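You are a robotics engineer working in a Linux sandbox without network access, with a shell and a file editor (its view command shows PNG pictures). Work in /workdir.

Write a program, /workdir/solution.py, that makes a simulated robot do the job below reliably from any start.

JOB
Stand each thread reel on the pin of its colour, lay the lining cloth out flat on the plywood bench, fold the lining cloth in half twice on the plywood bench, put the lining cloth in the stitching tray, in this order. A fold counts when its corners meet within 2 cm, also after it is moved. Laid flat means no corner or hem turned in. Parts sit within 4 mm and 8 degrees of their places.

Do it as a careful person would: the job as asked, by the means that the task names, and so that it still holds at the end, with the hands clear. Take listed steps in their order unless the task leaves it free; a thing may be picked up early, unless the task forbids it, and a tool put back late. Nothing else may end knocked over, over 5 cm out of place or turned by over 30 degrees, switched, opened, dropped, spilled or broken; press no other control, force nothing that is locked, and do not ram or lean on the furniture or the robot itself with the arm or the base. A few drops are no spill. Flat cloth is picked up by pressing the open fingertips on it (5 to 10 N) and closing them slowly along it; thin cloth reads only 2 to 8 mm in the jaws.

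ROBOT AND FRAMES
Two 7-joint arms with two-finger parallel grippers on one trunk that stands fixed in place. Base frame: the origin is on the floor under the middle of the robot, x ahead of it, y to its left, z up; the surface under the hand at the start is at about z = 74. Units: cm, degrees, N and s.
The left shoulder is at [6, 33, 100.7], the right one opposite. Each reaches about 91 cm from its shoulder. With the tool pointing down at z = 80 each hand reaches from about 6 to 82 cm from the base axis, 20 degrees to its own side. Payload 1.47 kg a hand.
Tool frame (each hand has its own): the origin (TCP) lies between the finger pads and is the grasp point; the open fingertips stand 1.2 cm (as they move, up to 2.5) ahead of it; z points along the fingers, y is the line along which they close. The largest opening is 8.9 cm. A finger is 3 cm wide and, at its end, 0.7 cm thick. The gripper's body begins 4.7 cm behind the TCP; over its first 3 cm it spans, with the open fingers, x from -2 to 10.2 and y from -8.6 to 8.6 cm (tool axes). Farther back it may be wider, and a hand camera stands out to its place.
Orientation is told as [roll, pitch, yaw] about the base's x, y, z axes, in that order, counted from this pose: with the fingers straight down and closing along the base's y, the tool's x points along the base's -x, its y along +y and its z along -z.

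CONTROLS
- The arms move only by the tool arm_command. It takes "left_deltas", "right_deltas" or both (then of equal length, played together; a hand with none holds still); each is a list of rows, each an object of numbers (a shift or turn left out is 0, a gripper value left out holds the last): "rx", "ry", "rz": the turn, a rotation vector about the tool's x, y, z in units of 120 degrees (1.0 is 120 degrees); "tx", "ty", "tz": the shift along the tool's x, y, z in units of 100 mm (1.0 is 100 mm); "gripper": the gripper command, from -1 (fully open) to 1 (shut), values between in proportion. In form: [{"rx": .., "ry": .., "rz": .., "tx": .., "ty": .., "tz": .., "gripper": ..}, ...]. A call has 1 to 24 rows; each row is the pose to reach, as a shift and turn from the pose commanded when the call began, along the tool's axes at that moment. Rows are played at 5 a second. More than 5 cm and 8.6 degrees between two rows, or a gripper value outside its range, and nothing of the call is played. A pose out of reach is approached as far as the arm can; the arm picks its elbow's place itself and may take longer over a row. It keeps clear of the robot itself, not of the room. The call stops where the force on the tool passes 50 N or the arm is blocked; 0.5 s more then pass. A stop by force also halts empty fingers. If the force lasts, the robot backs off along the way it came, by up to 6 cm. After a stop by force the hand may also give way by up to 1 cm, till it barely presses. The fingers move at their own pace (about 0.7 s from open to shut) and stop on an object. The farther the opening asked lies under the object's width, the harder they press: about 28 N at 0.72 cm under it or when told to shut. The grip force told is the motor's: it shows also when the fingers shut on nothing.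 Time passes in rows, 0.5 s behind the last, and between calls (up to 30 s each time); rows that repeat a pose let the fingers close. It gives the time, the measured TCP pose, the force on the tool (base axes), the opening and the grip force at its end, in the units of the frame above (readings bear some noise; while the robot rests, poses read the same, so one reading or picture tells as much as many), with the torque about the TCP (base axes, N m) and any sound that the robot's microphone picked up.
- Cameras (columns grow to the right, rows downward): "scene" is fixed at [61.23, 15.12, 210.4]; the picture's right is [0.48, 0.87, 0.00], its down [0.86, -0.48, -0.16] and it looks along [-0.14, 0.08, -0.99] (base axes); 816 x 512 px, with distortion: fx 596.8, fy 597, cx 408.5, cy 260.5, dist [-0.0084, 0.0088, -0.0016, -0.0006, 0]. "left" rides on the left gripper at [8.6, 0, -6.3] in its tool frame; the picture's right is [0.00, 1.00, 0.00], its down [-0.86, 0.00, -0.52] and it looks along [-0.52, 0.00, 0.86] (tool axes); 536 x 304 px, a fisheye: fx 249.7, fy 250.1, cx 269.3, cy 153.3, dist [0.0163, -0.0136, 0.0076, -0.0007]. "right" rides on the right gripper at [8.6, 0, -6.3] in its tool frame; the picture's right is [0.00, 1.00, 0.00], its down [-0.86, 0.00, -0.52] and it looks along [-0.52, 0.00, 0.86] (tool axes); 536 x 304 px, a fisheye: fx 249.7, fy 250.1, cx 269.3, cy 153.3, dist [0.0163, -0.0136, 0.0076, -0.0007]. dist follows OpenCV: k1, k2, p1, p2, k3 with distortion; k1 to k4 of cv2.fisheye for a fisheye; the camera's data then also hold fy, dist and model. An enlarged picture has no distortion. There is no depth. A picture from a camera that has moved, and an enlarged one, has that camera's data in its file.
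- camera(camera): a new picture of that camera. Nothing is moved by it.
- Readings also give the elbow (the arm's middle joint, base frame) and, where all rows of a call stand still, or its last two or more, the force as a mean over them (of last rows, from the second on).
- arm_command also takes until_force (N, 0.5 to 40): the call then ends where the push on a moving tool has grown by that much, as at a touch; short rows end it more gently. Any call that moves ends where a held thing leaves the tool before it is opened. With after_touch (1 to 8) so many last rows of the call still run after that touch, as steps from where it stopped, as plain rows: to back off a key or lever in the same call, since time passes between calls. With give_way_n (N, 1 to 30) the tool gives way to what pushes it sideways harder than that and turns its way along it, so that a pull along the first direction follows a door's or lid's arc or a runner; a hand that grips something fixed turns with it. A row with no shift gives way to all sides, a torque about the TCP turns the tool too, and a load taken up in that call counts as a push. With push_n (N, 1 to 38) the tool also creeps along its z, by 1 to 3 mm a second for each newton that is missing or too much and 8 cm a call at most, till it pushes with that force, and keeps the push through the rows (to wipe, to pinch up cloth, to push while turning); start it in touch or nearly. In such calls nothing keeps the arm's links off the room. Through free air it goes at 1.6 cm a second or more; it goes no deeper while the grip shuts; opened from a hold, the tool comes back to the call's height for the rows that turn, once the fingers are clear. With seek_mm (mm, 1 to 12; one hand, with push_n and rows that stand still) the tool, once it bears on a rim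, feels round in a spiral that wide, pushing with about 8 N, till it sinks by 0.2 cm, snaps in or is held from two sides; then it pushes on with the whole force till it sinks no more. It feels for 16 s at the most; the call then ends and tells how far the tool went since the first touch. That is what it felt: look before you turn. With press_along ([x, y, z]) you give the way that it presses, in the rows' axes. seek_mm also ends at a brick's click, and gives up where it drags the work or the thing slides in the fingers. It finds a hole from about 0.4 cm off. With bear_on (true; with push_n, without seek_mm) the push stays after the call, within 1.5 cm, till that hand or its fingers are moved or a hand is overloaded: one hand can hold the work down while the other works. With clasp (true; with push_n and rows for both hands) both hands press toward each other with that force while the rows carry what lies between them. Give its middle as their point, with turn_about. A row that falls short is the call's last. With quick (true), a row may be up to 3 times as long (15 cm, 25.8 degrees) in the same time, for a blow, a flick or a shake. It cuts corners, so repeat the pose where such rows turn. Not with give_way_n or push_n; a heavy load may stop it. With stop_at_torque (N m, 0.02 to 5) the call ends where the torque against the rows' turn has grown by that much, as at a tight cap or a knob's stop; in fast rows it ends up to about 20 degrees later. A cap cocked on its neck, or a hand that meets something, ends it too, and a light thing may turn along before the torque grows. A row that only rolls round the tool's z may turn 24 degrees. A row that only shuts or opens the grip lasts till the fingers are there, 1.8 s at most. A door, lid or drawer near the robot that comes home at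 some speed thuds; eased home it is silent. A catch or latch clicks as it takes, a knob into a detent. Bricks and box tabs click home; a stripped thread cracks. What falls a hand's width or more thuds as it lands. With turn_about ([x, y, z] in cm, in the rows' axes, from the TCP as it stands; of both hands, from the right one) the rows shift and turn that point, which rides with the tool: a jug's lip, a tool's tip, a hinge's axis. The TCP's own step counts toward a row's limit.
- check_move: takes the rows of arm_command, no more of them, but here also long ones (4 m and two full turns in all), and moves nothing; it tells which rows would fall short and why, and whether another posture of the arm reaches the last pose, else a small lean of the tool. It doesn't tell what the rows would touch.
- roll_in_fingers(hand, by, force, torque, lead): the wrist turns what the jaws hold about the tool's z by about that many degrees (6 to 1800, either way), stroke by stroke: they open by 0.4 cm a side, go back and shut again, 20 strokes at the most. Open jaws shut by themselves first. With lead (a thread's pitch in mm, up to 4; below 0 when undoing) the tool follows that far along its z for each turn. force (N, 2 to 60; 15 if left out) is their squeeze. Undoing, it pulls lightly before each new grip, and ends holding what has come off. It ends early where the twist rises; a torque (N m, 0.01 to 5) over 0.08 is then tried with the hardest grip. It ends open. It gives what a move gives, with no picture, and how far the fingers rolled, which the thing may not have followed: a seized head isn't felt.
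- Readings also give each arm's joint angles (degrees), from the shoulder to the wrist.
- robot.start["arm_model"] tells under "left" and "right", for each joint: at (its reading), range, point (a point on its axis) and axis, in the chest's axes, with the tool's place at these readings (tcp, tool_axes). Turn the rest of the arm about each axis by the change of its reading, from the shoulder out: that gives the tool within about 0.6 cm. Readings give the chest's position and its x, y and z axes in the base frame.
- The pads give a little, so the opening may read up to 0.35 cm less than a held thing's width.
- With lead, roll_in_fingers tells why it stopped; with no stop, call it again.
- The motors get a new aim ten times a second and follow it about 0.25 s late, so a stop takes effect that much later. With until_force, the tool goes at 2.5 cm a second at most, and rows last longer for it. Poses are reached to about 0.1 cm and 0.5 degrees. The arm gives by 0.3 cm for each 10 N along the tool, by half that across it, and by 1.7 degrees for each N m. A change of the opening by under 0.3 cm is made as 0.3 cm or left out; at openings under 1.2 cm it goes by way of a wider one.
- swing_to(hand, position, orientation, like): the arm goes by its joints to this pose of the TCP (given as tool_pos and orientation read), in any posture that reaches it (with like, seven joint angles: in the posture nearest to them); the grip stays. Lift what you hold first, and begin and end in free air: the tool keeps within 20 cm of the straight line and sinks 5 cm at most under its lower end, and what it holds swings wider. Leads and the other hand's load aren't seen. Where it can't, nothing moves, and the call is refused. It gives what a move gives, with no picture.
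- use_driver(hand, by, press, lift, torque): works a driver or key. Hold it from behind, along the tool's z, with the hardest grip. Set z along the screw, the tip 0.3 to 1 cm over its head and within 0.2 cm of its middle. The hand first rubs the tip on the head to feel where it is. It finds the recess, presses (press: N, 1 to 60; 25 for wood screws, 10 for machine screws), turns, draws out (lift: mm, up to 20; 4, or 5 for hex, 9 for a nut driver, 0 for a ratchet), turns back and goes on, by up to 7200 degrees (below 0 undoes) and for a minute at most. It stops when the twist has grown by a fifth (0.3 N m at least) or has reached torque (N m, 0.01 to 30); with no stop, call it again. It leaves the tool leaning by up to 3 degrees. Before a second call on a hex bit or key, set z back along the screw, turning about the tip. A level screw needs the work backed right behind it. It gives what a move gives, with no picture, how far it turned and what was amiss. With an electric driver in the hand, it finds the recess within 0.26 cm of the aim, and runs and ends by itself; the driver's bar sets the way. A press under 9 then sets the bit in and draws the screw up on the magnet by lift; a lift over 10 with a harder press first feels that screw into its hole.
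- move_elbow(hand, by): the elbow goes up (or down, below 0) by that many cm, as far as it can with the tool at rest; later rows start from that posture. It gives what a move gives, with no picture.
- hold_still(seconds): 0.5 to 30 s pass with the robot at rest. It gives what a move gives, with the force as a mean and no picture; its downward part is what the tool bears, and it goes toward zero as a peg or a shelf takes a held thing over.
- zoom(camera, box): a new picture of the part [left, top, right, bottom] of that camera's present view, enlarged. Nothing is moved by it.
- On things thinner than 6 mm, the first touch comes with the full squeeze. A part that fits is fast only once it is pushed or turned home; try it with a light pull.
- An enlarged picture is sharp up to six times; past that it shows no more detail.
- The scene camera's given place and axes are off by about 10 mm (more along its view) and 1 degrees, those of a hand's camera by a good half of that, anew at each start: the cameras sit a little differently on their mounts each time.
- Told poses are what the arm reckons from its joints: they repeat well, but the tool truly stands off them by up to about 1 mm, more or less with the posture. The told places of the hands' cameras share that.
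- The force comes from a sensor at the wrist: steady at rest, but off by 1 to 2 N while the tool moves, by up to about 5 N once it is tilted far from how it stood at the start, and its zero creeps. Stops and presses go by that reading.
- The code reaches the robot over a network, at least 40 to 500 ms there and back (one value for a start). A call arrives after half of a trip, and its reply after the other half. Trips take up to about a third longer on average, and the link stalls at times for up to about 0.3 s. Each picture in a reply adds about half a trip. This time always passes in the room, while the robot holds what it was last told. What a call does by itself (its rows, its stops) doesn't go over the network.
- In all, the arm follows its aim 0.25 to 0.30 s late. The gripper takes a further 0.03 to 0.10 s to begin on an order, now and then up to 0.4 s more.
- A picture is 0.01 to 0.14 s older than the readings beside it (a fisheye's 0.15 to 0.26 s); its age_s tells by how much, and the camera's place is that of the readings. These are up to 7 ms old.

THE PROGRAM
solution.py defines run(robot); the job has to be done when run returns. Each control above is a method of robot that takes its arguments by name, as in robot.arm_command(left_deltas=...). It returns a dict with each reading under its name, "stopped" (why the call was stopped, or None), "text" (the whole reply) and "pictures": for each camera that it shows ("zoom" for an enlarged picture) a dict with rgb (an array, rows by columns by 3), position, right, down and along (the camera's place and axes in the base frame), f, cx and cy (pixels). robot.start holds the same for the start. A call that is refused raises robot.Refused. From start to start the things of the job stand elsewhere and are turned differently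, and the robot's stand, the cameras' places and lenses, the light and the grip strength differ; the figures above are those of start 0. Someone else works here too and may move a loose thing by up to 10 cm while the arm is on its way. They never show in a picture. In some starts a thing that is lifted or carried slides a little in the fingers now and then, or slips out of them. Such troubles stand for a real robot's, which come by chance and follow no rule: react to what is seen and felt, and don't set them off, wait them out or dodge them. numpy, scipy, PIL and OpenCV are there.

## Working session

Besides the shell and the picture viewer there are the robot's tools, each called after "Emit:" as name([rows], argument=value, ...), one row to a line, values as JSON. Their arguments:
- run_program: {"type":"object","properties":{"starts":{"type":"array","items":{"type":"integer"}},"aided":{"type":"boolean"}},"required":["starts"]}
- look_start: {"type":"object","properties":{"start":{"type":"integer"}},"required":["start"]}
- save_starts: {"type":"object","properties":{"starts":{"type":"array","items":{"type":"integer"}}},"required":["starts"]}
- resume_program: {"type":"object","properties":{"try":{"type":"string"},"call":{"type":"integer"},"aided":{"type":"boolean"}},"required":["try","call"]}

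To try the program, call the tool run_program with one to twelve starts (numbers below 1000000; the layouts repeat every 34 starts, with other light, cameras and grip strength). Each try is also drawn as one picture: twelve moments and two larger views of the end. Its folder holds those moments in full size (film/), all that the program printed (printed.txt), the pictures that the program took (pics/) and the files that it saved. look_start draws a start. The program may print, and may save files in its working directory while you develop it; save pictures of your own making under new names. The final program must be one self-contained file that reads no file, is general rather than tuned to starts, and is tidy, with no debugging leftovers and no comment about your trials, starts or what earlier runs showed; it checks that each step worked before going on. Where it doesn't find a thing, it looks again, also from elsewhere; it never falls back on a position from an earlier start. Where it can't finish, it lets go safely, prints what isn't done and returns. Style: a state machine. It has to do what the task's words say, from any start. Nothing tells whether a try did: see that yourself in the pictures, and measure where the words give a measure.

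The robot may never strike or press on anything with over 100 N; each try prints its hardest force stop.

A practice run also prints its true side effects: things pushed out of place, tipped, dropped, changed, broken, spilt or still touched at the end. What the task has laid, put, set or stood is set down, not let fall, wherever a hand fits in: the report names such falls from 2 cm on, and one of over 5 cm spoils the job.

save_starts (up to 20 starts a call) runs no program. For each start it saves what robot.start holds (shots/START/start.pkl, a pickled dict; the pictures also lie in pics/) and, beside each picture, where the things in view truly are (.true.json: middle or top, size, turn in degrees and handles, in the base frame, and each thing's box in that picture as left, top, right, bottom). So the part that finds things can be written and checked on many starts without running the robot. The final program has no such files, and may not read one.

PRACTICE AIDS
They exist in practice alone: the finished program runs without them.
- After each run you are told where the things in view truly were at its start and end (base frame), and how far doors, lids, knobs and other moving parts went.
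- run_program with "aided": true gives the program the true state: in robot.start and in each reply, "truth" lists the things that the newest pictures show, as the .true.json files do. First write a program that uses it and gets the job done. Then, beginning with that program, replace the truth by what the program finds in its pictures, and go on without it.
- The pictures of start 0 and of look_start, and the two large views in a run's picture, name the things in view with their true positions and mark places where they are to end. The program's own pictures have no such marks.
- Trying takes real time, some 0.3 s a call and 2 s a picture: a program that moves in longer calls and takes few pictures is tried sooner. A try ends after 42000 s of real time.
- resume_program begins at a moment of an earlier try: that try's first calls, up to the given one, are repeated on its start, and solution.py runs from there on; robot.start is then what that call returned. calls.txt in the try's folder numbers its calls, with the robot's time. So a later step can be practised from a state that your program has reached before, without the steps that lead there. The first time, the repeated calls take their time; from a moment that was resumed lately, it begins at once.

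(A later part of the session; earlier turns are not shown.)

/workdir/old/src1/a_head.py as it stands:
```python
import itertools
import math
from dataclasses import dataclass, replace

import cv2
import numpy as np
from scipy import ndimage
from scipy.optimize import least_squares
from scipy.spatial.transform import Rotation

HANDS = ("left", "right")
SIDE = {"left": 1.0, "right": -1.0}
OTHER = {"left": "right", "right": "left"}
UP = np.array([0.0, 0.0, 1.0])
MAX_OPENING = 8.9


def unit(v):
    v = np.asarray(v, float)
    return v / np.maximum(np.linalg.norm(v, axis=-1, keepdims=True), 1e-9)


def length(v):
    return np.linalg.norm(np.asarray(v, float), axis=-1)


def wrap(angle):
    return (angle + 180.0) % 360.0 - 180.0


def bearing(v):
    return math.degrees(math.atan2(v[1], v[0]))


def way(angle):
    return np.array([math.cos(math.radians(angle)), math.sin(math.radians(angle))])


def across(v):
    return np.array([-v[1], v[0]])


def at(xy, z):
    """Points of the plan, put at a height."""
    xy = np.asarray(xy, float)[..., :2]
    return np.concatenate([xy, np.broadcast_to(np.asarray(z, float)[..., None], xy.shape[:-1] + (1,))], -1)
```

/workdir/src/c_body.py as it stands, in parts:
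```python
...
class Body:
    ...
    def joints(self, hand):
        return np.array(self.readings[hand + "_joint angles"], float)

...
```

View /workdir/runs/014_start2/film.png

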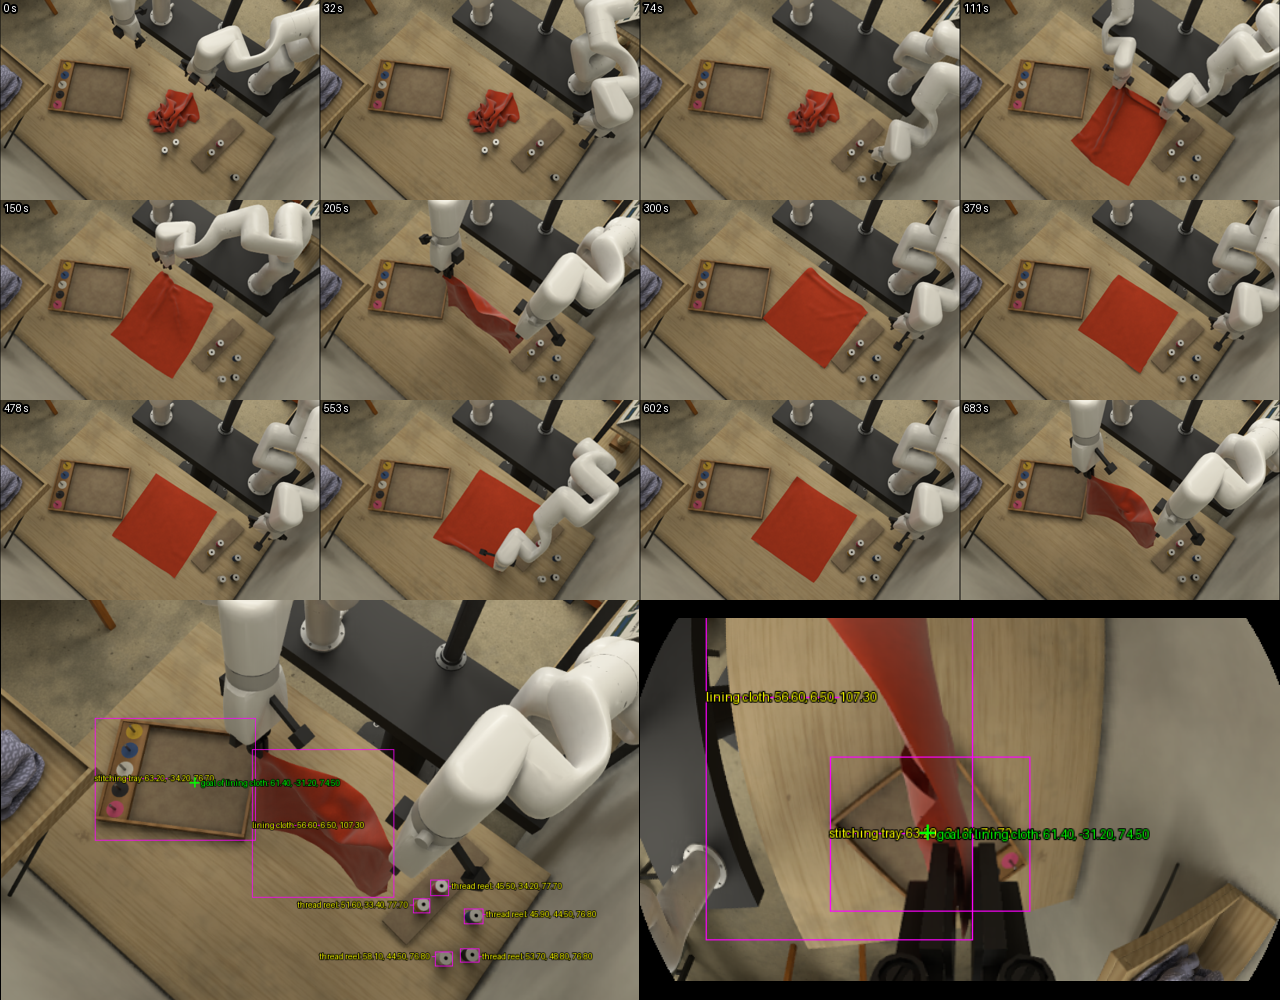

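```bash
cd /workdir/runs; for s in 1 2 10 11 16 19; do echo "== $s"; grep -n -B4 "SETBACK stopped.*force" 014_start$s/log.txt | grep -v "^--" | grep -v "      C " | cut -c1-260; done 2>&1 | head -70
```

```text
== 1
252-  #128 [310.8s real 1540 cpu 23] arm_c  L [35.5  34.   76.66] h90 l[ 0. -0.] w3.48 F[-1.   0.1  1.5] R [35.58 -4.93 76.62] h90 l[-0. -0.] w3.51 F[0.4 0.1 1. ]
253-        stopped in row 5 (left hand): the force on the tool passed its limit at 59 N (the readings are from after the stop); the commanded pose is now the measured one
255:SETBACK stopped in row 5 (left hand): the force on the tool passed its limit at 59 N (the readings are from after the stop); the commanded pose is now the measured one
== 2
98-  #56 [113.8s real 441 cpu 12] arm_c  L [33.65 19.5  76.65] h94 l[-0.  0.] w1.92 F[-0.9 -0.5  2.1] R [35.37 -5.79 76.66] h-86 l[-0. -0.] w1.96 F[-0.7 -0.2  1.8]
99-        stopped in row 3 (right hand): the force on the tool passed its limit at 54 N (the readings are from after the stop); the commanded pose is now the measured one
101:SETBACK stopped in row 3 (right hand): the force on the tool passed its limit at 54 N (the readings are from after the stop); the commanded pose is now the measured one
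== 10
137-  #69 [192.4s real 1135 cpu 24] arm_c  L [67.27 28.61 76.69] h90 l[-0.  0.] w2.05 F[ 0.6 -0.2  2. ] R [67.22 -2.16 76.95] h-90 l[ 0. 14.] w2.05 F[ 0.7 -0.3  2.1]
138-        stopped in row 3 (left hand): the force on the tool passed its limit at 78 N (the readings are from after the stop); the commanded pose is now the measured one
140:SETBACK stopped in row 3 (left hand): the force on the tool passed its limit at 78 N (the readings are from after the stop); the commanded pose is now the measured one
334-  #157 [473.5s real 3004 cpu 44] arm_c  L [56.35 32.57 76.65] h90 l[-0. -0.] w2.05 F[-0.3 -0.1  0.8] R [56.24 -7.44 76.62] h-90 l[-0.  0.] w1.95 F[-0.3  0.3  2.1]
335-        stopped in row 3 (right hand): the force on the tool passed its limit at 57 N (the readings are from after the stop); the commanded pose is now the measured one
337:SETBACK stopped in row 3 (right hand): the force on the tool passed its limit at 57 N (the readings are from after the stop); the commanded pose is now the measured one
== 11
214-  #112 [293.6s real 1529 cpu 20] arm_c  L [59.04 36.87 76.73] h90 l[-0.  0.] w1.68 F[ 0.5 -0.5  2. ] R [58.94 -1.78 76.8 ] h-90 l[0. 0.] w1.73 F[ 0.2 -0.1  1. ]
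215-        stopped in row 3 (left hand): the force on the tool passed its limit at 59 N (the readings are from after the stop); the commanded pose is now the measured one
217:SETBACK stopped in row 3 (left hand): the force on the tool passed its limit at 59 N (the readings are from after the stop); the commanded pose is now the measured one
289-  #145 [396.6s real 2213 cpu 24] arm_c  L [61.   36.82 76.76] h90 l[-0. -0.] w2.04 F[ 0.1 -0.5  1.2] R [60.99 -1.76 76.74] h-90 l[0. 0.] w1.99 F[-0.4 -0.3  1.8]
290-        stopped in row 3 (right hand): the force on the tool passed its limit at 96 N (the readings are from after the stop); the commanded pose is now the measured one
292:SETBACK stopped in row 3 (right hand): the force on the tool passed its limit at 96 N (the readings are from after the stop); the commanded pose is now the measured one
== 16
179-  #98 [231.7s real 1114 cpu 19] arm_c  L [33.24 28.36 76.89] h90 l[ 1. 14.] w1.68 F[-1.6 -0.7  2.4] R [33.13 -5.88 76.69] h90 l[-0. -0.] w1.76 F[-1.   0.3  2.5]
180-        stopped in row 3 (right hand): the force on the tool passed its limit at 60 N (the readings are from after the stop); the commanded pose is now the measured one
182:SETBACK stopped in row 3 (right hand): the force on the tool passed its limit at 60 N (the readings are from after the stop); the commanded pose is now the measured one
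339-  #170 [416.1s real 2300 cpu 26] arm_c  L [32.53 28.61 76.62] h-90 l[-15.   0.] w2.03 F[-1.4 -1.   2.7] R [31.86 -5.5  76.73] h-90 l[-0. -0.] w1.95 F[0.3 0.4 0.9]
340-        stopped in row 3 (right hand): the force on the tool passed its limit at 57 N (the readings are from after the stop); the commanded pose is now the measured one
342:SETBACK stopped in row 3 (right hand): the force on the tool passed its limit at 57 N (the readings are from after the stop); the commanded pose is now the measured one
== 19
278-  #165 [335.1s real 1241 cpu 31] arm_c  L [33.8  35.29 76.84] h90 l[ -0. -14.] w1.72 F[0.  0.9 0.7] R [33.71  2.36 76.67] h90 l[ 0. -0.] w1.75 F[-0.8  0.   1.5]
279-        stopped in row 3 (right hand): the force on the tool passed its limit at 54 N (the readings are from after the stop); the commanded pose is now the measured one
281:SETBACK stopped in row 3 (right hand): the force on the tool passed its limit at 54 N (the readings are from after the stop); the commanded pose is now the measured one
```

```bash
cd /workdir; cat src/a_head.py src/b_arm.py src/c_body.py
```

```text
import itertools
import math
from collections import Counter
from contextlib import suppress
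from dataclasses import dataclass, replace
from functools import cached_property

import cv2
import numpy as np
from scipy import ndimage
from scipy.optimize import least_squares
from scipy.spatial.transform import Rotation

HANDS = ("left", "right")
SIDE = {"left": 1.0, "right": -1.0}
OTHER = {"left": "right", "right": "left"}
UP = np.array([0.0, 0.0, 1.0])
MAX_OPENING = 8.9

# Sizes of the things of the job, in cm.
BENCH_Z, BENCH_DEPTH, BENCH_WIDTH = 74.0, 79.0, 116.5
BOARD_HALF, BOARD_THICKNESS = (15.0, 4.0), 0.9
REEL_RADIUS, REEL_HEIGHT, BORE_RADIUS = 1.5, 5.6, 0.46
TRAY_HALF, TRAY_RIM_Z, TRAY_FLOOR_Z = (14.0, 19.0), 77.5, 74.5
TRAY_BAY, TRAY_BAY_HALF = (0.0, -3.5), (13.0, 14.5)
PIN_ROW, PIN_SPACING, PIN_TOP_Z = 14.7, 5.4, 79.5
DISC_RADIUS, DISC_Z = 2.2, 76.0
SEATED_TOP_Z = DISC_Z + REEL_HEIGHT
CLOTH_SIDES, CLOTH_THICKNESS = (37.1, 43.0), 0.2
COLOURS = ("pink", "black", "white", "blue", "yellow")


def unit(v):
    v = np.asarray(v, float)
    return v / np.maximum(np.linalg.norm(v, axis=-1, keepdims=True), 1e-9)


def length(v):
    return np.linalg.norm(np.asarray(v, float), axis=-1)


def wrap(angle):
    return (angle + 180.0) % 360.0 - 180.0


def bearing(v):
    return math.degrees(math.atan2(v[1], v[0]))


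def way(angle):
    return np.array([math.cos(math.radians(angle)), math.sin(math.radians(angle))])


def across(v):
    return np.array([-v[1], v[0]])


def at(xy, z):
    """Points of the plan, put at a height."""
    xy = np.asarray(xy, float)[..., :2]
    return np.concatenate([xy, np.broadcast_to(np.asarray(z, float)[..., None], xy.shape[:-1] + (1,))], -1)


def turning(vector):
    """The matrix of a rotation vector in degrees."""
    return cv2.Rodrigues(np.radians(np.asarray(vector, float)))[0]


def spokes(count):
    angles = np.arange(count) * 2 * np.pi / count
    return np.column_stack([np.cos(angles), np.sin(angles)])


# ---------------------------------------------------------------- arm model

# The stretched right arm, seen from its shoulder; the left one is its mirror image.
JOINT_POINTS = np.array([[0, 0, 0], [0, 0, 0], [0, 0, 29.3], [5.25, 0, 29.3],
                         [-2.5, 0, 63.55], [-2.5, 0, 63.55], [-10.1, 0, 73.25]])
TCP_POINT = np.array([-10.1, 0, 88.25])
JOINT_LOW = np.array([-168, -62, -168, 22, -168, -88, -168])
JOINT_HIGH = np.array([168, 112, 168, 172, 168, 170, 168])
# Balls that cover the links: link, middle, radius.
ARM_BALLS = np.array([
    [1, 0, 6, 0, 7], [1, 0, 5, 9, 6], [1, 0, 0, 17, 6], [2, 2, 1, 24, 6], [2, 5.25, 2, 29.3, 6],
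    [3, 5.25, -7, 29.3, 6], [3, 1, -7, 34, 5.5], [3, -2.5, -4, 38, 5.5], [3, -2.5, 0, 42, 5.5],
    [4, -2.5, 0, 48, 5], [4, -2.5, -3.5, 54, 4], [4, -2.5, -6, 59, 4], [4, -2.5, -5, 63.55, 5],
    [5, -2.5, 0, 63.55, 5], [5, -2.5, 5, 63.55, 5], [5, -10.1, 4, 63.55, 5], [5, -10.1, 0, 64.5, 5],
    [5, -10.1, 0, 70, 5]])
# Balls that cover the gripper and its camera, in the tool's frame.
HAND_BALLS = np.array([
    [0, 0, -13, 4.2], [0, 2.6, -9.5, 3], [0, -2.6, -9.5, 3], [0, 0, -6.7, 2.2],
    [5.5, 0, -12, 1.8], [8.8, 0, -10, 1.8], [9.0, 1.0, -7.0, 2.2], [9.0, -1.0, -7.0, 2.2], [-4, 0, -13, 3.2]])
# The same for a finger: x, out from its pad, back from its tip, radius.
FINGER_BALLS = np.array([
    [1.05, 0.35, 0.5, 0.55], [-1.05, 0.35, 0.5, 0.55], [0, 0.35, 0.5, 0.55],
    [0.9, 0.6, 1.9, 0.75], [-0.9, 0.6, 1.9, 0.75], [0.7, 0.9, 3.4, 1.0], [-0.7, 0.9, 3.4, 1.0],
    [0, 1.3, 4.9, 1.5], [0.9, 2.6, 6.2, 1.6], [-0.9, 2.6, 6.2, 1.6]])


@dataclass(frozen=True)
class Pose:
    """A tool pose. heading: the bearing of the camera's side with the fingers down.
    lean: the way in which the fingers are then tipped, as long as the angle in degrees."""
    pos: np.ndarray
    heading: float
    lean: tuple = (0.0, 0.0)

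    @cached_property
    def axes(self):
        c, s = way(self.heading)
        upright = np.array([[c, s, 0.0], [s, -c, 0.0], [0.0, 0.0, -1.0]])
        return turning([self.lean[1], -self.lean[0], 0.0]) @ upright

    @staticmethod
    def tilted(pos, heading, tilt=0.0):
        return Pose(np.asarray(pos, float), heading, tuple(tilt * way(heading)))

    @staticmethod
    def from_axes(pos, axes):
        lean = unit(axes[:2, 2]) * math.degrees(math.acos(np.clip(-axes[2, 2], -1, 1)))
        return Pose(np.asarray(pos, float), bearing(axes[:, 0] @ turning([lean[1], -lean[0], 0.0])), tuple(lean))

    def to(self, pos):
        return replace(self, pos=np.asarray(pos, float))

    def shifted(self, by):
        by = np.asarray(by, float)
        return self.to(self.pos + (by if len(by) == 3 else at(by, 0.0)))

    def raised(self, by):
        return self.shifted(by * UP)

    def at_height(self, z):
        return self.to(at(self.pos, z))

    def touching(self, point, opening=0.0):
        """The same turn, with the fingertips over a point and their lowest corner at its height."""
        x, y, z = self.axes.T
        return self.to(point + (1.5 * abs(x[2]) + (opening / 2 + 0.7) * abs(y[2])) * UP - tip_ahead(opening) * z)

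    def turned(self, angle, about):
        """Turned about an upright line through a point."""
        turn = turning(angle * UP)
        return Pose(about + turn @ (self.pos - about), self.heading + angle, tuple(turn[:2, :2] @ self.lean))

    def leaning(self, by):
        return replace(self, lean=tuple(np.add(self.lean, by)))

    @property
    def tips(self):
        return self.pos + tip_ahead(0.0) * self.axes[:, 2]

    def is_near(self, other):
        return length(self.pos - other.pos) < 1.0 and np.abs(self.axes - other.axes).max() < 0.2

    def blend(self, other, t):
        lean = np.array(self.lean) * (1 - t) + np.array(other.lean) * t
        return Pose(self.pos * (1 - t) + other.pos * t,
                    self.heading * (1 - t) + other.heading * t, tuple(lean))


def tip_ahead(opening):
    """How far the fingertips stand ahead of the TCP; they swing on links of 5.5 cm."""
    return np.sqrt(5.5 ** 2 - (np.asarray(opening) / 2 - 0.9) ** 2) - 3.0


class Arm:
    """Kinematics of one arm, for many postures (rows of joint angles) at once."""

    def __init__(self, hand, chest):
        self.side = SIDE[hand]
        self.shoulder = np.asarray(chest) + [6.0, 33.0 * self.side, 0.0]

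    def outward(self, pos):
        return bearing(np.asarray(pos)[:2] - self.shoulder[:2])

    def unwound(self, pose, roll=0.0):
        """The same pose, with its heading within half a turn of where a roll of the wrist points."""
        near = self.outward(pose.pos) + self.side * roll
        return replace(pose, heading=near + wrap(pose.heading - near))

    def links(self, joints):
        """Each link's turn and the place of its joint."""
        count = len(joints)
        turn = np.broadcast_to(np.eye(3), (count, 3, 3))
        place = np.broadcast_to(self.shoulder, (count, 3))
        turns, places = [], []
        for k in range(7):
            place = place + turn @ (JOINT_POINTS[k] - JOINT_POINTS[max(k - 1, 0)])
            angle = np.radians(joints[:, k]) * (1.0 if k % 2 else -self.side)
            a, b, fixed = (2, 0, 1) if k % 2 else (0, 1, 2)
            step = np.zeros((count, 3, 3))
            step[:, fixed, fixed] = 1.0
            step[:, a, a] = step[:, b, b] = np.cos(angle)
            step[:, b, a] = np.sin(angle)
            step[:, a, b] = -step[:, b, a]
            turn = turn @ step
            turns.append(turn)
            places.append(place)
        return np.stack(turns, 1), np.stack(places, 1)

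    @staticmethod
    def tool(turns, places):
        return places[:, 6] + turns[:, 6] @ (TCP_POINT - JOINT_POINTS[6]), turns[:, 6] * [-1.0, -1.0, 1.0]

    def step_toward(self, joints, pos, axes, swivel=None):
        """One least-motion step toward tool poses. With swivel (degrees, outward positive)
        the elbow is steered too. Returns the new joints and the miss before the step, in cm."""
        turns, places = self.links(joints)
        tcp, tool_axes = self.tool(turns, places)
        spin = np.where((np.arange(7) % 2 == 1)[:, None], turns[..., 1], -self.side * turns[..., 2])
        jacobian = np.concatenate([np.cross(spin, tcp[:, None] - places) / 50.0, spin], 2)
        twist = 0.5 * np.cross(tool_axes, axes, axis=1).sum(2)
        error = np.concatenate([(pos - tcp) / 50.0, twist], 1)
        miss = 50.0 * length(error)
        if swivel is not None:
            tips = np.cross(spin, spin[:, 3:4])[..., 2:] * (np.arange(7) < 3)[:, None]
            wanted = -self.side * np.sin(np.radians(swivel))
            jacobian = np.concatenate([jacobian, 0.3 * tips], 2)
            error = np.column_stack([error, 0.3 * (wanted - spin[:, 3, 2])])
        damping = 1e-4 + 0.05 * np.square(error).sum(1)
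        normal = jacobian.transpose(0, 2, 1) @ jacobian + damping[:, None, None] * np.eye(error.shape[1])
        return joints + np.degrees(jacobian @ np.linalg.solve(normal, error[..., None]))[..., 0], miss

    def wrist(self, pos, axes):
        """For tool poses: the way out from the shoulder, the tool's tilt that way, and how far out
        and up the wrist is."""
        back = pos - 24.7 * axes[..., 2] - self.shoulder
        out = unit(back[:, :2])
        tilt = np.arctan2((axes[:, :2, 2] * out).sum(1), -axes[:, 2, 2])
        return out, tilt, length(back[:, :2]) - 7.6 * np.cos(tilt), back[:, 2] - 7.6 * np.sin(tilt)

    def reaching(self, point, heading, lean=(0.0, 0.0)):
        """The pose with the shut fingertips at a point; it leans outward as far as the reach demands."""
        for more in range(0, 91, 6):
            pose = Pose(point, heading, lean).leaning(more * way(self.outward(point))).touching(point)
            if np.hypot(*self.wrist(pose.pos[None], pose.axes[None])[2:])[0] < 62.0:
                break
        return pose

    def solve(self, poses, swivel=0.0):
        """Elbow-up postures for poses, and which of them are reached within the joints' ranges."""
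        pos = np.array([p.pos for p in poses])
        axes = np.array([p.axes for p in poses])
        out, tilt, radius, height = self.wrist(pos, axes)
        span = np.clip(np.hypot(radius, height), 12.0, 63.5)
        upper, fore = 29.77, 35.12
        shoulder = np.degrees(np.arctan2(radius, height)
                              - np.arccos((upper ** 2 + span ** 2 - fore ** 2) / (2 * upper * span))) - 10.2
        elbow = 202.9 - np.degrees(np.arccos((upper ** 2 + fore ** 2 - span ** 2) / (2 * upper * fore)))
        facing = np.degrees(np.arctan2(out[:, 1], out[:, 0]))
        roll = wrap(np.array([p.heading for p in poses]) - facing)
        zero = np.zeros(len(poses))
        joints = np.column_stack([-self.side * facing, shoulder, zero, elbow, zero,
                                  180 - np.degrees(tilt) - shoulder - elbow, self.side * roll])
        for _ in range(14):
            joints, miss = self.step_toward(joints, pos, axes, swivel)
        return joints, (miss < 0.1) & self.in_range(joints)

    def follow(self, joints, paths):
        """The postures by which the arm follows paths (equally long lists of poses) from first
        postures, and which of the paths it can keep to."""
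        postures, kept = [joints], np.ones(len(joints), bool)
        for poses in zip(*paths):
            pos, axes = np.array([p.pos for p in poses]), np.array([p.axes for p in poses])
            for _ in range(5):
                joints, miss = self.step_toward(joints, pos, axes)
            postures.append(joints)
            kept &= (miss < 0.2) & self.in_range(joints)
        return np.stack(postures, 1), kept

    @staticmethod
    def in_range(joints):
        """Within the joints' ranges, and away from where shoulder or wrist lose a freedom."""
        sines, cosines = np.sin(np.radians(joints)) ** 2, np.cos(np.radians(joints)) ** 2
        return (((joints > JOINT_LOW) & (joints < JOINT_HIGH)).all(-1)
                & (sines[..., 1] + cosines[..., 2] > 0.25) & (sines[..., 5] + cosines[..., 4] > 0.15))

    def balls(self, joints, opening):
        """Middles and radii of the balls that cover arm, hand and fingers, in that order."""
        turns, places = self.links(joints)
        link = ARM_BALLS[:, 0].astype(int)
        offsets = ARM_BALLS[:, 1:4] * [1.0, -self.side, 1.0] - JOINT_POINTS[link]
        middles = places[:, link] + (turns[:, link] @ offsets[..., None])[..., 0]
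        hand, radii = hand_balls(*self.tool(turns, places), opening)
        return np.concatenate([middles, hand], 1), np.concatenate([ARM_BALLS[:, 4], radii])


def hand_balls(pos, axes, opening):
    x, out, back, radius = FINGER_BALLS.T
    fingers = [np.column_stack([x, s * (opening / 2 + out), tip_ahead(opening) - back, radius]) for s in (1, -1)]
    balls = np.vstack([HAND_BALLS, *fingers])
    return pos[:, None] + balls[:, :3] @ axes.transpose(0, 2, 1), balls[:, 3]


# ---------------------------------------------------------------- motion

SWIVELS = (0.0, -25.0, 25.0)


class Setback(Exception):
    """A step has not gone as planned; the state machine looks again and decides anew."""


class NoWay(Setback):
    """An arm can't get where it should; it has touched nothing."""


def block(centre, half=(0.0, 0.0), top=300.0, bottom=0.0, yaw=0.0, rounding=0.0):
    """An upright obstacle: a box in the plan, grown by rounding."""
    return [centre[0], centre[1], *half, *way(yaw), rounding, bottom, top]


def gaps(points, blocks):
    """The distance of each point from the nearest block; below zero inside."""
    nearest = np.full(points.shape[:-1], np.inf)
    for x, y, half_x, half_y, c, s, rounding, bottom, top in blocks:
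        dx, dy = points[..., 0] - x, points[..., 1] - y
        a, b = np.abs(c * dx + s * dy) - half_x, np.abs(c * dy - s * dx) - half_y
        side = np.hypot(np.maximum(a, 0), np.maximum(b, 0)) + np.minimum(np.maximum(a, b), 0) - rounding
        over = np.maximum(points[..., 2] - top, bottom - points[..., 2])
        gap = np.hypot(np.maximum(side, 0), np.maximum(over, 0)) + np.minimum(np.maximum(side, over), 0)
        nearest = np.minimum(nearest, gap)
    return nearest


def apart(balls, other_balls):
    """The room to spare between the balls of the two arms, for each pair of postures."""
    (middles, radii), (others, other_radii) = balls, other_balls
    squares = (np.square(middles).sum(2)[:, :, None] + np.square(others).sum(2)[:, None]
               - 2 * middles @ others.transpose(0, 2, 1))
    return (np.sqrt(np.maximum(squares, 0)) - radii[:, None] - other_radii).min((1, 2)) - 2.0


def between(keys, counts):
    """The poses along key poses, so many to each leg."""
    return [a.blend(b, k / n) for a, b, n in zip(keys, keys[1:], counts) for k in range(1, n + 1)]


def steps_needed(a, b, shift, turn):
    turned = abs(b.heading - a.heading) + length(np.subtract(b.lean, a.lean))
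    return max(1, math.ceil(max(length(b.pos - a.pos) / shift, turned / turn)))


def leg_counts(options):
    """How many poses each leg needs to be checked at, whichever of the options is taken."""
    return np.max([[steps_needed(a, b, 4.0, 12.0) for a, b in zip(keys, keys[1:])]
                   for _, keys, *_ in options], 0).astype(int)


@dataclass
class Route:
    """Key poses for a hand, the postures along them, and the least room to spare in cm."""
    hand: str
    keys: list
    postures: np.ndarray
    room: float
    cost: float
    note: object = None

    @property
    def price(self):
        return self.cost + 40 * max(0.0, 1.0 - self.room)


def total_price(routes):
    return sum(route.price for route in routes)


class Body:
    """The two arms: their readings, and moves that keep clear of the blocks around them."""

    MARGINS = np.repeat([2.0, 0.7, 0.1], [len(ARM_BALLS), len(HAND_BALLS), 2 * len(FINGER_BALLS)])

    def __init__(self, robot):
        self.robot = robot
        self.readings = dict(robot.start)
        self.arm = {h: Arm(h, robot.start["chest position"]) for h in HANDS}

    def call(self, control, **arguments):
        reply = getattr(self.robot, control)(**arguments)
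        self.readings.update(reply)
        return reply

    @staticmethod
    def check(reply):
        if reply["stopped"]:
            raise Setback(reply["stopped"])

    def opening(self, hand):
        return self.readings[hand + "_width"]

    def force(self, hand):
        return np.array(self.readings[hand + "_ft_force"])

    def joints(self, hand):
        return np.array(self.readings[hand + "_joint angles"], float)

    def pose(self, hand):
        """The measured pose; its heading is unwound as the wrist joint is."""
        turn = Rotation.from_euler("xyz", self.readings[hand + "_orientation"], degrees=True)
        pose = Pose.from_axes(self.readings[hand + "_tool_pos"], turn.as_matrix() * [-1.0, 1.0, -1.0])
        return self.arm[hand].unwound(pose, self.joints(hand)[6])

    # Planning.

    def room(self, hand, postures, opening, blocks, other=None):
        """For each posture, the room to spare among blocks and beside the other arm's postures."""
        middles, radii = self.arm[hand].balls(postures.reshape(-1, 7), opening)
        spare = gaps(middles, blocks) - radii - self.MARGINS
        solid = len(ARM_BALLS) + len(HAND_BALLS)
        above = middles[:, :solid, 2] - BENCH_Z - (radii + self.MARGINS)[:solid]
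        room = np.minimum(spare.min(1), above.min(1))
        if other is not None:
            room = np.minimum(room, apart((middles, radii), self.arm[OTHER[hand]].balls(other.reshape(-1, 7), opening)))
        return room.reshape(postures.shape[:-1])

    def routes(self, hand, options, opening, blocks, other=None, counts=None, onward=False):
        """The routes for those options that a hand can follow, from any posture or onward from its
        present one. An option is a cost, a list of key poses and perhaps a note."""
        arm = self.arm[hand]
        if onward:
            swivels, first = np.zeros(len(options)), np.tile(self.joints(hand), (len(options), 1))
        else:
            swivels = np.repeat(SWIVELS, len(options))
            first, reached = arm.solve([option[1][0] for option in options] * len(SWIVELS), swivels)
            options = list(itertools.compress(options * len(SWIVELS), reached))
            swivels, first = swivels[reached], first[reached]
        if not options:
            return []
        counts = leg_counts(options) if counts is None else counts
        postures, kept = arm.follow(first, [between(option[1], counts) for option in options])
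        if not kept.any():
            return []
        rooms = self.room(hand, postures[kept], opening, blocks, other).min(1)
        return [Route(hand, options[k][1], postures[k], room, options[k][0] + abs(swivels[k]) / 10, *options[k][2:])
                for k, room in zip(np.flatnonzero(kept), rooms)]

    def clear_route(self, hand, options, opening, blocks, **how):
        """The cheapest route with room to spare, or None."""
        options = sorted(options, key=lambda option: option[0])
        for first in range(0, len(options), 40):
            routes = [r for r in self.routes(hand, options[first:first + 40], opening, blocks, **how) if r.room > 0]
            if routes:
                return min(routes, key=lambda route: route.price)
        return None

    def best_route(self, hand, options, opening, blocks):
        """The same beside the other arm as it stands; there has to be one."""
        route = self.clear_route(hand, options, opening, blocks, other=self.joints(OTHER[hand]))
        if route is None:
            raise NoWay(f"no clear route for the {hand} hand")
        return route

    def routes_together(self, options, opening, blocks, **how):
        """The cheapest routes that hands can follow in step, given options for each; none if there are none."""
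        counts = leg_counts(itertools.chain(*options.values()))
        choices = []
        for hand in sorted(options, reverse=True):
            choices.append([route for route in self.routes(hand, options[hand], opening, blocks, counts=counts, **how)
                            if route.room > 0])
            if not choices[-1]:
                return []
        balls = {id(route): self.arm[route.hand].balls(route.postures, opening) for route in itertools.chain(*choices)}
        for routes in sorted(itertools.product(*choices), key=total_price)[:400]:
            first = routes[0]
            if all(apart(balls[id(first)], balls[id(route)]).min() > 0 for route in routes[1:]):
                return list(routes)
        return []

    def swing_room(self, hand, starts, ends, blocks):
        """The room to spare along swings between postures."""
        shares = np.linspace(0.0, 1.0, 17)[:, None]
        postures = starts[:, None] * (1 - shares) + ends[:, None] * shares
        return self.room(hand, postures, self.opening(hand), blocks, self.joints(OTHER[hand]))

    # Moving.

    def swing(self, hand, posture, splits=3):
        """Goes to a posture by the joints, in parts if the tool would stray far from a straight line."""
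        arm = self.arm[hand]
        postures = np.linspace(self.joints(hand), posture, 9)
        pos, axes = arm.tool(*arm.links(postures))
        strays = length(pos - np.linspace(pos[0], pos[-1], 9)).max() > 19 or pos[:, 2].min() < pos[::8, 2].min() - 4
        if not (strays and splits):
            orientation = Rotation.from_matrix(axes[-1] * [-1.0, 1.0, -1.0]).as_euler("xyz", degrees=True)
            try:
                return self.check(self.call("swing_to", hand=hand, position=pos[-1].tolist(),
                                            orientation=orientation.tolist(), like=posture.tolist()))
            except self.robot.Refused as refusal:
                if not splits:
                    raise NoWay(str(refusal)) from refusal
        self.swing(hand, postures[4], splits - 1)
        return self.swing(hand, posture, splits - 1)

    def travel(self, route, blocks):
        """Swings a hand to the beginning of a route, by way of another posture if need be."""
        hand, arm = route.hand, self.arm[route.hand]
        start, end = self.joints(hand)[None], route.postures[:1]
        direct = self.swing_room(hand, start, end, blocks)[0]
        needed = min(direct[0] - 0.5, direct[-1] - 0.5, 0.0)
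        if direct.min() < needed:
            here, there = self.pose(hand), route.keys[0]
            poses = [here.blend(there, t).shifted([ahead, aside, up]) for aside in (0.0, -12.0)
                     for ahead in (0.0, 10.0, -12.0) for up in (4.0, 10.0, -5.0, 18.0) for t in (0.5, 0.0, 1.0)]
            stops, reached = arm.solve(poses * len(SWIVELS), np.repeat(SWIVELS, len(poses)))
            followed, kept = arm.follow(start.repeat(len(poses), 0), [between([here, pose], [8]) for pose in poses])
            stops, reached = np.vstack([stops, followed[:, -1]]), np.concatenate([reached, kept])
            room = np.minimum(self.swing_room(hand, start, stops, blocks), self.swing_room(hand, stops, end, blocks))
            room = np.where(reached, np.minimum(room.min(1), needed), -np.inf)
            if max(room.max(), direct.min()) < needed - 1.0:
                raise NoWay(f"no clear way for the {hand} arm")
            if room.max() > direct.min():
                self.swing(hand, stops[room.argmax()])
        self.swing(hand, end[0])

    def withdraw(self, hand, height, blocks):
        """Takes a hand up to a height, by the way that leaves most room."""
        here = self.pose(hand)
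        ends = [here.at_height(max(height, here.pos[2])).shifted(by) for by in [(0.0, 0.0), *5.0 * spokes(8)]]
        starts = np.tile(self.joints(hand), (len(ends), 1))
        postures, kept = self.arm[hand].follow(starts, [between([here, end], [6]) for end in ends])
        room = self.room(hand, postures, self.opening(hand), blocks, self.joints(OTHER[hand]))
        self.attempt({hand: ends[np.argmax(np.minimum(room, 0.0).mean(1) + kept)]}, speed=12.0)

    def play(self, tracks, **options):
        """Plays lists of (pose, opening), a list for each hand. Returns the last reply."""
        count = len(next(iter(tracks.values())))
        for first in range(0, count, 24):
            rows = {h + "_deltas": self.rows(t[first - 1][0] if first else self.pose(h), t[first:first + 24])
                    for h, t in tracks.items()}
            reply = self.call("arm_command", **rows, **options)
            if reply["stopped"]:
                break
        return reply

    @staticmethod
    def rows(now, track):
        back = now.axes.T
        rows = []
        for pose, opening in track:
            shift = back @ (pose.pos - now.pos) / 10.0
            turn = Rotation.from_matrix(back @ pose.axes).as_rotvec(degrees=True) / 120.0
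            row = dict(zip(("tx", "ty", "tz", "rx", "ry", "rz"), map(float, (*shift, *turn))))
            if opening is not None:
                row["gripper"] = float(np.clip(1.0 - 2.0 * opening / MAX_OPENING, -1.0, 1.0))
            rows.append(row)
        return rows

    def attempt(self, *legs, speed=22.0, **options):
        """Goes through legs and returns the last reply. A leg maps hands to poses and may hold
        "speed" (cm/s), "open" (hands to openings) and "wait" (seconds at its end)."""
        hands = [h for h in HANDS if any(h in leg or h in leg.get("open", {}) for leg in legs)]
        last = {h: self.pose(h) for h in hands}
        tracks = {h: [] for h in hands}
        for leg in legs:
            goal = {h: leg.get(h, last[h]) for h in hands}
            count = max(steps_needed(last[h], goal[h], leg.get("speed", speed) / 5.0, 7.5) for h in hands)
            for h in hands:
                poses = between([last[h], goal[h]], [count]) + [goal[h]] * round(5 * leg.get("wait", 0))
                tracks[h] += [(pose, leg.get("open", {}).get(h)) for pose in poses]
            last = goal
        return self.play(tracks, **options)

    def move(self, *legs, **options):
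        """The same for a move that must not be stopped."""
        self.check(self.attempt(*legs, **options))
```

```bash
cd /workdir/runs; p(){ grep -n -B$3 "^  #$2 " 014_start$1/log.txt | grep -v "      C " | cut -c1-250; echo; }; p 1 128 9; p 11 145 9; p 10 69 9; python - <<'E'
import json
for s,n in((1,128),(11,145)):
    for l in open(f'/workdir/runs/014_start{s}/joints.jsonl'):
        d=json.loads(l)
        if d['n']==n:
            for r in d['args']['right_deltas']: print({k:round(v,3) for k,v in r.items()})
            print(d['text'][:900])
E
```

```text
243-        stopped in row 12 (right hand): the force on the tool changed by as much as was asked; the commanded pose now lies on the row's line, as far along as the tool got
245-STATE lay_cloth
246-  #126 [307.6s real 1502 cpu 23] arm_c  L [40.12 34.1  80.01] h90 l[-0.  0.] w0.18 F[-0.3 -0.2  0.2] R [40.13 -4.95 79.93] h90 l[-0. -0.] w0.18 F[0.  0.4 0.3]
248-  SPREAD right spot [36.3  -4.94] in 0 open 6.1 F 2.0 h90 lean [0. 0.]
249-  SPREAD left spot [36.3  33.94] in 0 open 6.1 F 2.0 h90 lean [0. 0.]
250-  #127 [309.3s real 1522 cpu 23] arm_c  L [36.67 33.96 76.99] h90 l[0. 0.] w0.18 F[-2.2 -1.4 16. ] R [36.39 -4.9  76.6 ] h90 l[1. 0.] w0.18 F[-0.8 -0.6  5.3]
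252:  #128 [310.8s real 1540 cpu 23] arm_c  L [35.5  34.   76.66] h90 l[ 0. -0.] w3.48 F[-1.   0.1  1.5] R [35.58 -4.93 76.62] h90 l[-0. -0.] w3.51 F[0.4 0.1 1. ]

280-        stopped in row 12 (left hand): the force on the tool changed by as much as was asked; the commanded pose now lies on the row's line, as far along as the tool got
282-STATE lay_cloth
283-  #143 [393.2s real 2171 cpu 24] arm_c  L [56.62 36.91 79.92] h90 l[0. 0.] w0.17 F[ 0.  -0.4  0.1] R [56.86 -1.69 79.97] h-90 l[ 0. -0.] w0.29 F[ 0.   0.2 -0.1]
285-  SPREAD right spot [60.6  -1.82] in -180 open 7.0 F 2.0 h-90 lean [ 0. -0.]
286-  SPREAD left spot [60.6  36.82] in -180 open 7.0 F 2.0 h90 lean [0. 0.]
287-  #144 [395.1s real 2195 cpu 24] arm_c  L [60.66 36.86 76.68] h90 l[0. 0.] w0.17 F[-1.  -0.1  4.9] R [60.71 -1.43 77.57] h-90 l[0. 0.] w0.29 F[-4.3  0.3 15.7]
289:  #145 [396.6s real 2213 cpu 24] arm_c  L [61.   36.82 76.76] h90 l[-0. -0.] w2.04 F[ 0.1 -0.5  1.2] R [60.99 -1.76 76.74] h-90 l[0. 0.] w1.99 F[-0.4 -0.3  1.8]

128-        stopped in row 4 (right hand): the force on the tool changed by as much as was asked; the commanded pose now lies on the row's line, as far along as the tool got
130-STATE lay_cloth
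131-  #67 [189.3s real 1103 cpu 24] arm_c  L [63.03 28.57 80.06] h90 l[0. 0.] w0.19 F[ 0.3 -0.2 -0.2] R [63.02 -2.15 80.3 ] h-90 l[ 0. 14.] w0.19 F[0.4 0.1 0.4]
133-  SPREAD right spot [67.   -1.56] in -180 open 7.0 F 4.0 h-90 lean [-0. 14.]
134-  SPREAD left spot [67.   28.56] in -180 open 7.0 F 4.0 h90 lean [0. 0.]
135-  #68 [191.2s real 1123 cpu 24] arm_c  L [67.35 28.43 77.25] h90 l[0. 0.] w0.25 F[-0.3 -1.  11.2] R [67.06 -2.17 76.89] h-90 l[ 0. 14.] w0.19 F[0.7 0.2 2.5]
137:  #69 [192.4s real 1135 cpu 24] arm_c  L [67.27 28.61 76.69] h90 l[-0.  0.] w2.05 F[ 0.6 -0.2  2. ] R [67.22 -2.16 76.95] h-90 l[ 0. 14.] w2.05 F[ 0.7 -0.3  2.1]

{'tx': -0.005, 'ty': -0.009, 'tz': 0.006, 'rx': 0.005, 'ry': -0.001, 'rz': -0.001, 'gripper': 1.0}
{'tx': -0.005, 'ty': -0.053, 'tz': -0.0, 'rx': 0.005, 'ry': -0.001, 'rz': -0.001, 'gripper': 0.804}
{'tx': -0.005, 'ty': -0.096, 'tz': -0.003, 'rx': 0.005, 'ry': -0.001, 'rz': -0.001, 'gripper': 0.608}
{'tx': -0.005, 'ty': -0.14, 'tz': -0.002, 'rx': 0.005, 'ry': -0.001, 'rz': -0.001, 'gripper': 0.413}
{'tx': -0.005, 'ty': -0.183, 'tz': 0.003, 'rx': 0.005, 'ry': -0.001, 'rz': -0.001, 'gripper': 0.217}
{'tx': -0.005, 'ty': -0.227, 'tz': 0.011, 'rx': 0.005, 'ry': -0.001, 'rz': -0.001, 'gripper': 0.021}
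{'tx': -0.005, 'ty': -0.271, 'tz': 0.023, 'rx': 0.005, 'ry': -0.001, 'rz': -0.001, 'gripper': -0.175}
{'tx': -0.005, 'ty': -0.314, 'tz': 0.039, 'rx': 0.005, 'ry': -0.001, 'rz': -0.001, 'gripper': -0.371}
{'tx': -0.005, 'ty': -0.314, 'tz': 0.039, 'rx': 0.005, 'ry': -0.001, 'rz': -0.001, 'gripper': -0.371}
{'tx': -0.005, 'ty': -0.313, 'tz': -0.061, 'rx': 0.005, 'ry': -0.001, 'rz': -0.001, 'gripper': -0.371}
{'tx': -0.004, 'ty': -0.31, 'tz': -0.361, 'rx': 0.005, 'ry': -0.001, 'rz': -0.001, 'gripper': -0.371}
{'tx': -0.004, 'ty': -0.306, 'tz': -0.724, 'rx': 0.005, 'ry': -0.001, 'rz': -0.001, 'gripper': -0.371}
{'tx': -0.003, 'ty': -0.303, 'tz': -1.087, 'rx': 0.005, 'ry': -0.001, 'rz': -0.001, 'gripper': -0.371}
{'tx': -0.003, 'ty': -0.299, 'tz': -1.449, 'rx': 0.005, 'ry': -0.001, 'rz': -0.001, 'gripper': -0.371}
time_s: 310.8
left_tool_pos: [35.5, 34.0, 76.66]
left_orientation: [0.3, -0.1, -89.9]
left_ft_force: [-1.0, 0.1, 1.5]
left_wrist_torque: [0.0, -0.07, 0.0]
left_width: 3.48
left_finger_force: 0.1
left_joint angles: [-32.8, -7.1, 33.5, 164.6, 10.9, 21.4, 80.5]
left_elbow: [8.19, 31.0, 130.31]
right_tool_pos: [35.58, -4.93, 76.62]
right_orientation: [0.0, -0.2, -90.2]
right_ft_force: [0.4, 0.1, 1.0]
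right_wrist_torque: [-0.04, 0.01, -0.01]
right_width: 3.51
right_finger_force: 0.1
right_joint angles: [35.2, 11.4, 7.9, 141.9, -3.7, 27.0, -43.5]
right_elbow: [14.48, -26.1, 128.39]
left joints allow a turn about the tool's z of: [260.0, -130.0]
right joints allow a turn about the tool's z of: [230.0, -170.0]
chest position: [-0.01, -0.01, 100.69]
chest axes: [[1.0, 0.0, 0.0002], [0.0, 1.0, 0.0001], [-0.0002, -0.0001, 1.0]]
stops so far: 1, the hardest at 59 N
stopped in row 5 (left hand): the 
{'tx': 0.039, 'ty': 0.011, 'tz': 0.075, 'rx': -0.002, 'ry': 0.003, 'rz': -0.001, 'gripper': 1.0}
{'tx': 0.039, 'ty': -0.039, 'tz': 0.069, 'rx': -0.002, 'ry': 0.003, 'rz': -0.001, 'gripper': 0.775}
{'tx': 0.039, 'ty': -0.089, 'tz': 0.068, 'rx': -0.002, 'ry': 0.003, 'rz': -0.001, 'gripper': 0.551}
{'tx': 0.039, 'ty': -0.139, 'tz': 0.071, 'rx': -0.002, 'ry': 0.003, 'rz': -0.001, 'gripper': 0.326}
{'tx': 0.039, 'ty': -0.189, 'tz': 0.08, 'rx': -0.002, 'ry': 0.003, 'rz': -0.001, 'gripper': 0.101}
{'tx': 0.039, 'ty': -0.239, 'tz': 0.092, 'rx': -0.002, 'ry': 0.003, 'rz': -0.001, 'gripper': -0.124}
{'tx': 0.039, 'ty': -0.289, 'tz': 0.11, 'rx': -0.002, 'ry': 0.003, 'rz': -0.001, 'gripper': -0.348}
{'tx': 0.039, 'ty': -0.339, 'tz': 0.134, 'rx': -0.002, 'ry': 0.003, 'rz': -0.001, 'gripper': -0.573}
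{'tx': 0.039, 'ty': -0.339, 'tz': 0.134, 'rx': -0.002, 'ry': 0.003, 'rz': -0.001, 'gripper': -0.573}
{'tx': 0.038, 'ty': -0.339, 'tz': 0.034, 'rx': -0.002, 'ry': 0.003, 'rz': -0.001, 'gripper': -0.573}
{'tx': 0.036, 'ty': -0.34, 'tz': -0.266, 'rx': -0.002, 'ry': 0.003, 'rz': -0.001, 'gripper': -0.573}
{'tx': 0.034, 'ty': -0.341, 'tz': -0.619, 'rx': -0.002, 'ry': 0.003, 'rz': -0.001, 'gripper': -0.573}
{'tx': 0.031, 'ty': -0.342, 'tz': -0.973, 'rx': -0.002, 'ry': 0.003, 'rz': -0.001, 'gripper': -0.573}
{'tx': 0.029, 'ty': -0.344, 'tz': -1.327, 'rx': -0.002, 'ry': 0.003, 'rz': -0.001, 'gripper': -0.573}
time_s: 396.6
left_tool_pos: [61.0, 36.82, 76.76]
left_orientation: [0.0, -0.2, -90.3]
left_ft_force: [0.1, -0.5, 1.2]
left_wrist_torque: [0.06, 0.0, 0.01]
left_width: 2.04
left_finger_force: 0.1
left_joint angles: [-2.9, 31.6, -1.2, 108.9, 1.3, 39.6, 84.7]
left_elbow: [25.79, 34.11, 122.91]
right_tool_pos: [60.99, -1.76, 76.74]
right_orientation: [-0.1, 0.0, 90.4]
right_ft_force: [-0.4, -0.3, 1.8]
right_wrist_torque: [-0.07, -0.07, 0.01]
right_width: 1.99
right_finger_force: 0.1
right_joint angles: [26.9, 45.2, 3.5, 85.1, -3.4, 49.7, 121.2]
right_elbow: [27.69, -21.6, 117.58]
left joints allow a turn about the tool's z of: [300.0, -120.0]
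right joints allow a turn about the tool's z of: [80.0, -320.0]
chest position: [0.0, -0.0, 100.7]
chest axes: [[1.0, 0.0, 0.0002], [0.0, 1.0, 0.0001], [-0.0002, -0.0001, 1.0]]
stops so far: 2, the hardest at 96 N
stopped in row 3 (right hand): the for
```

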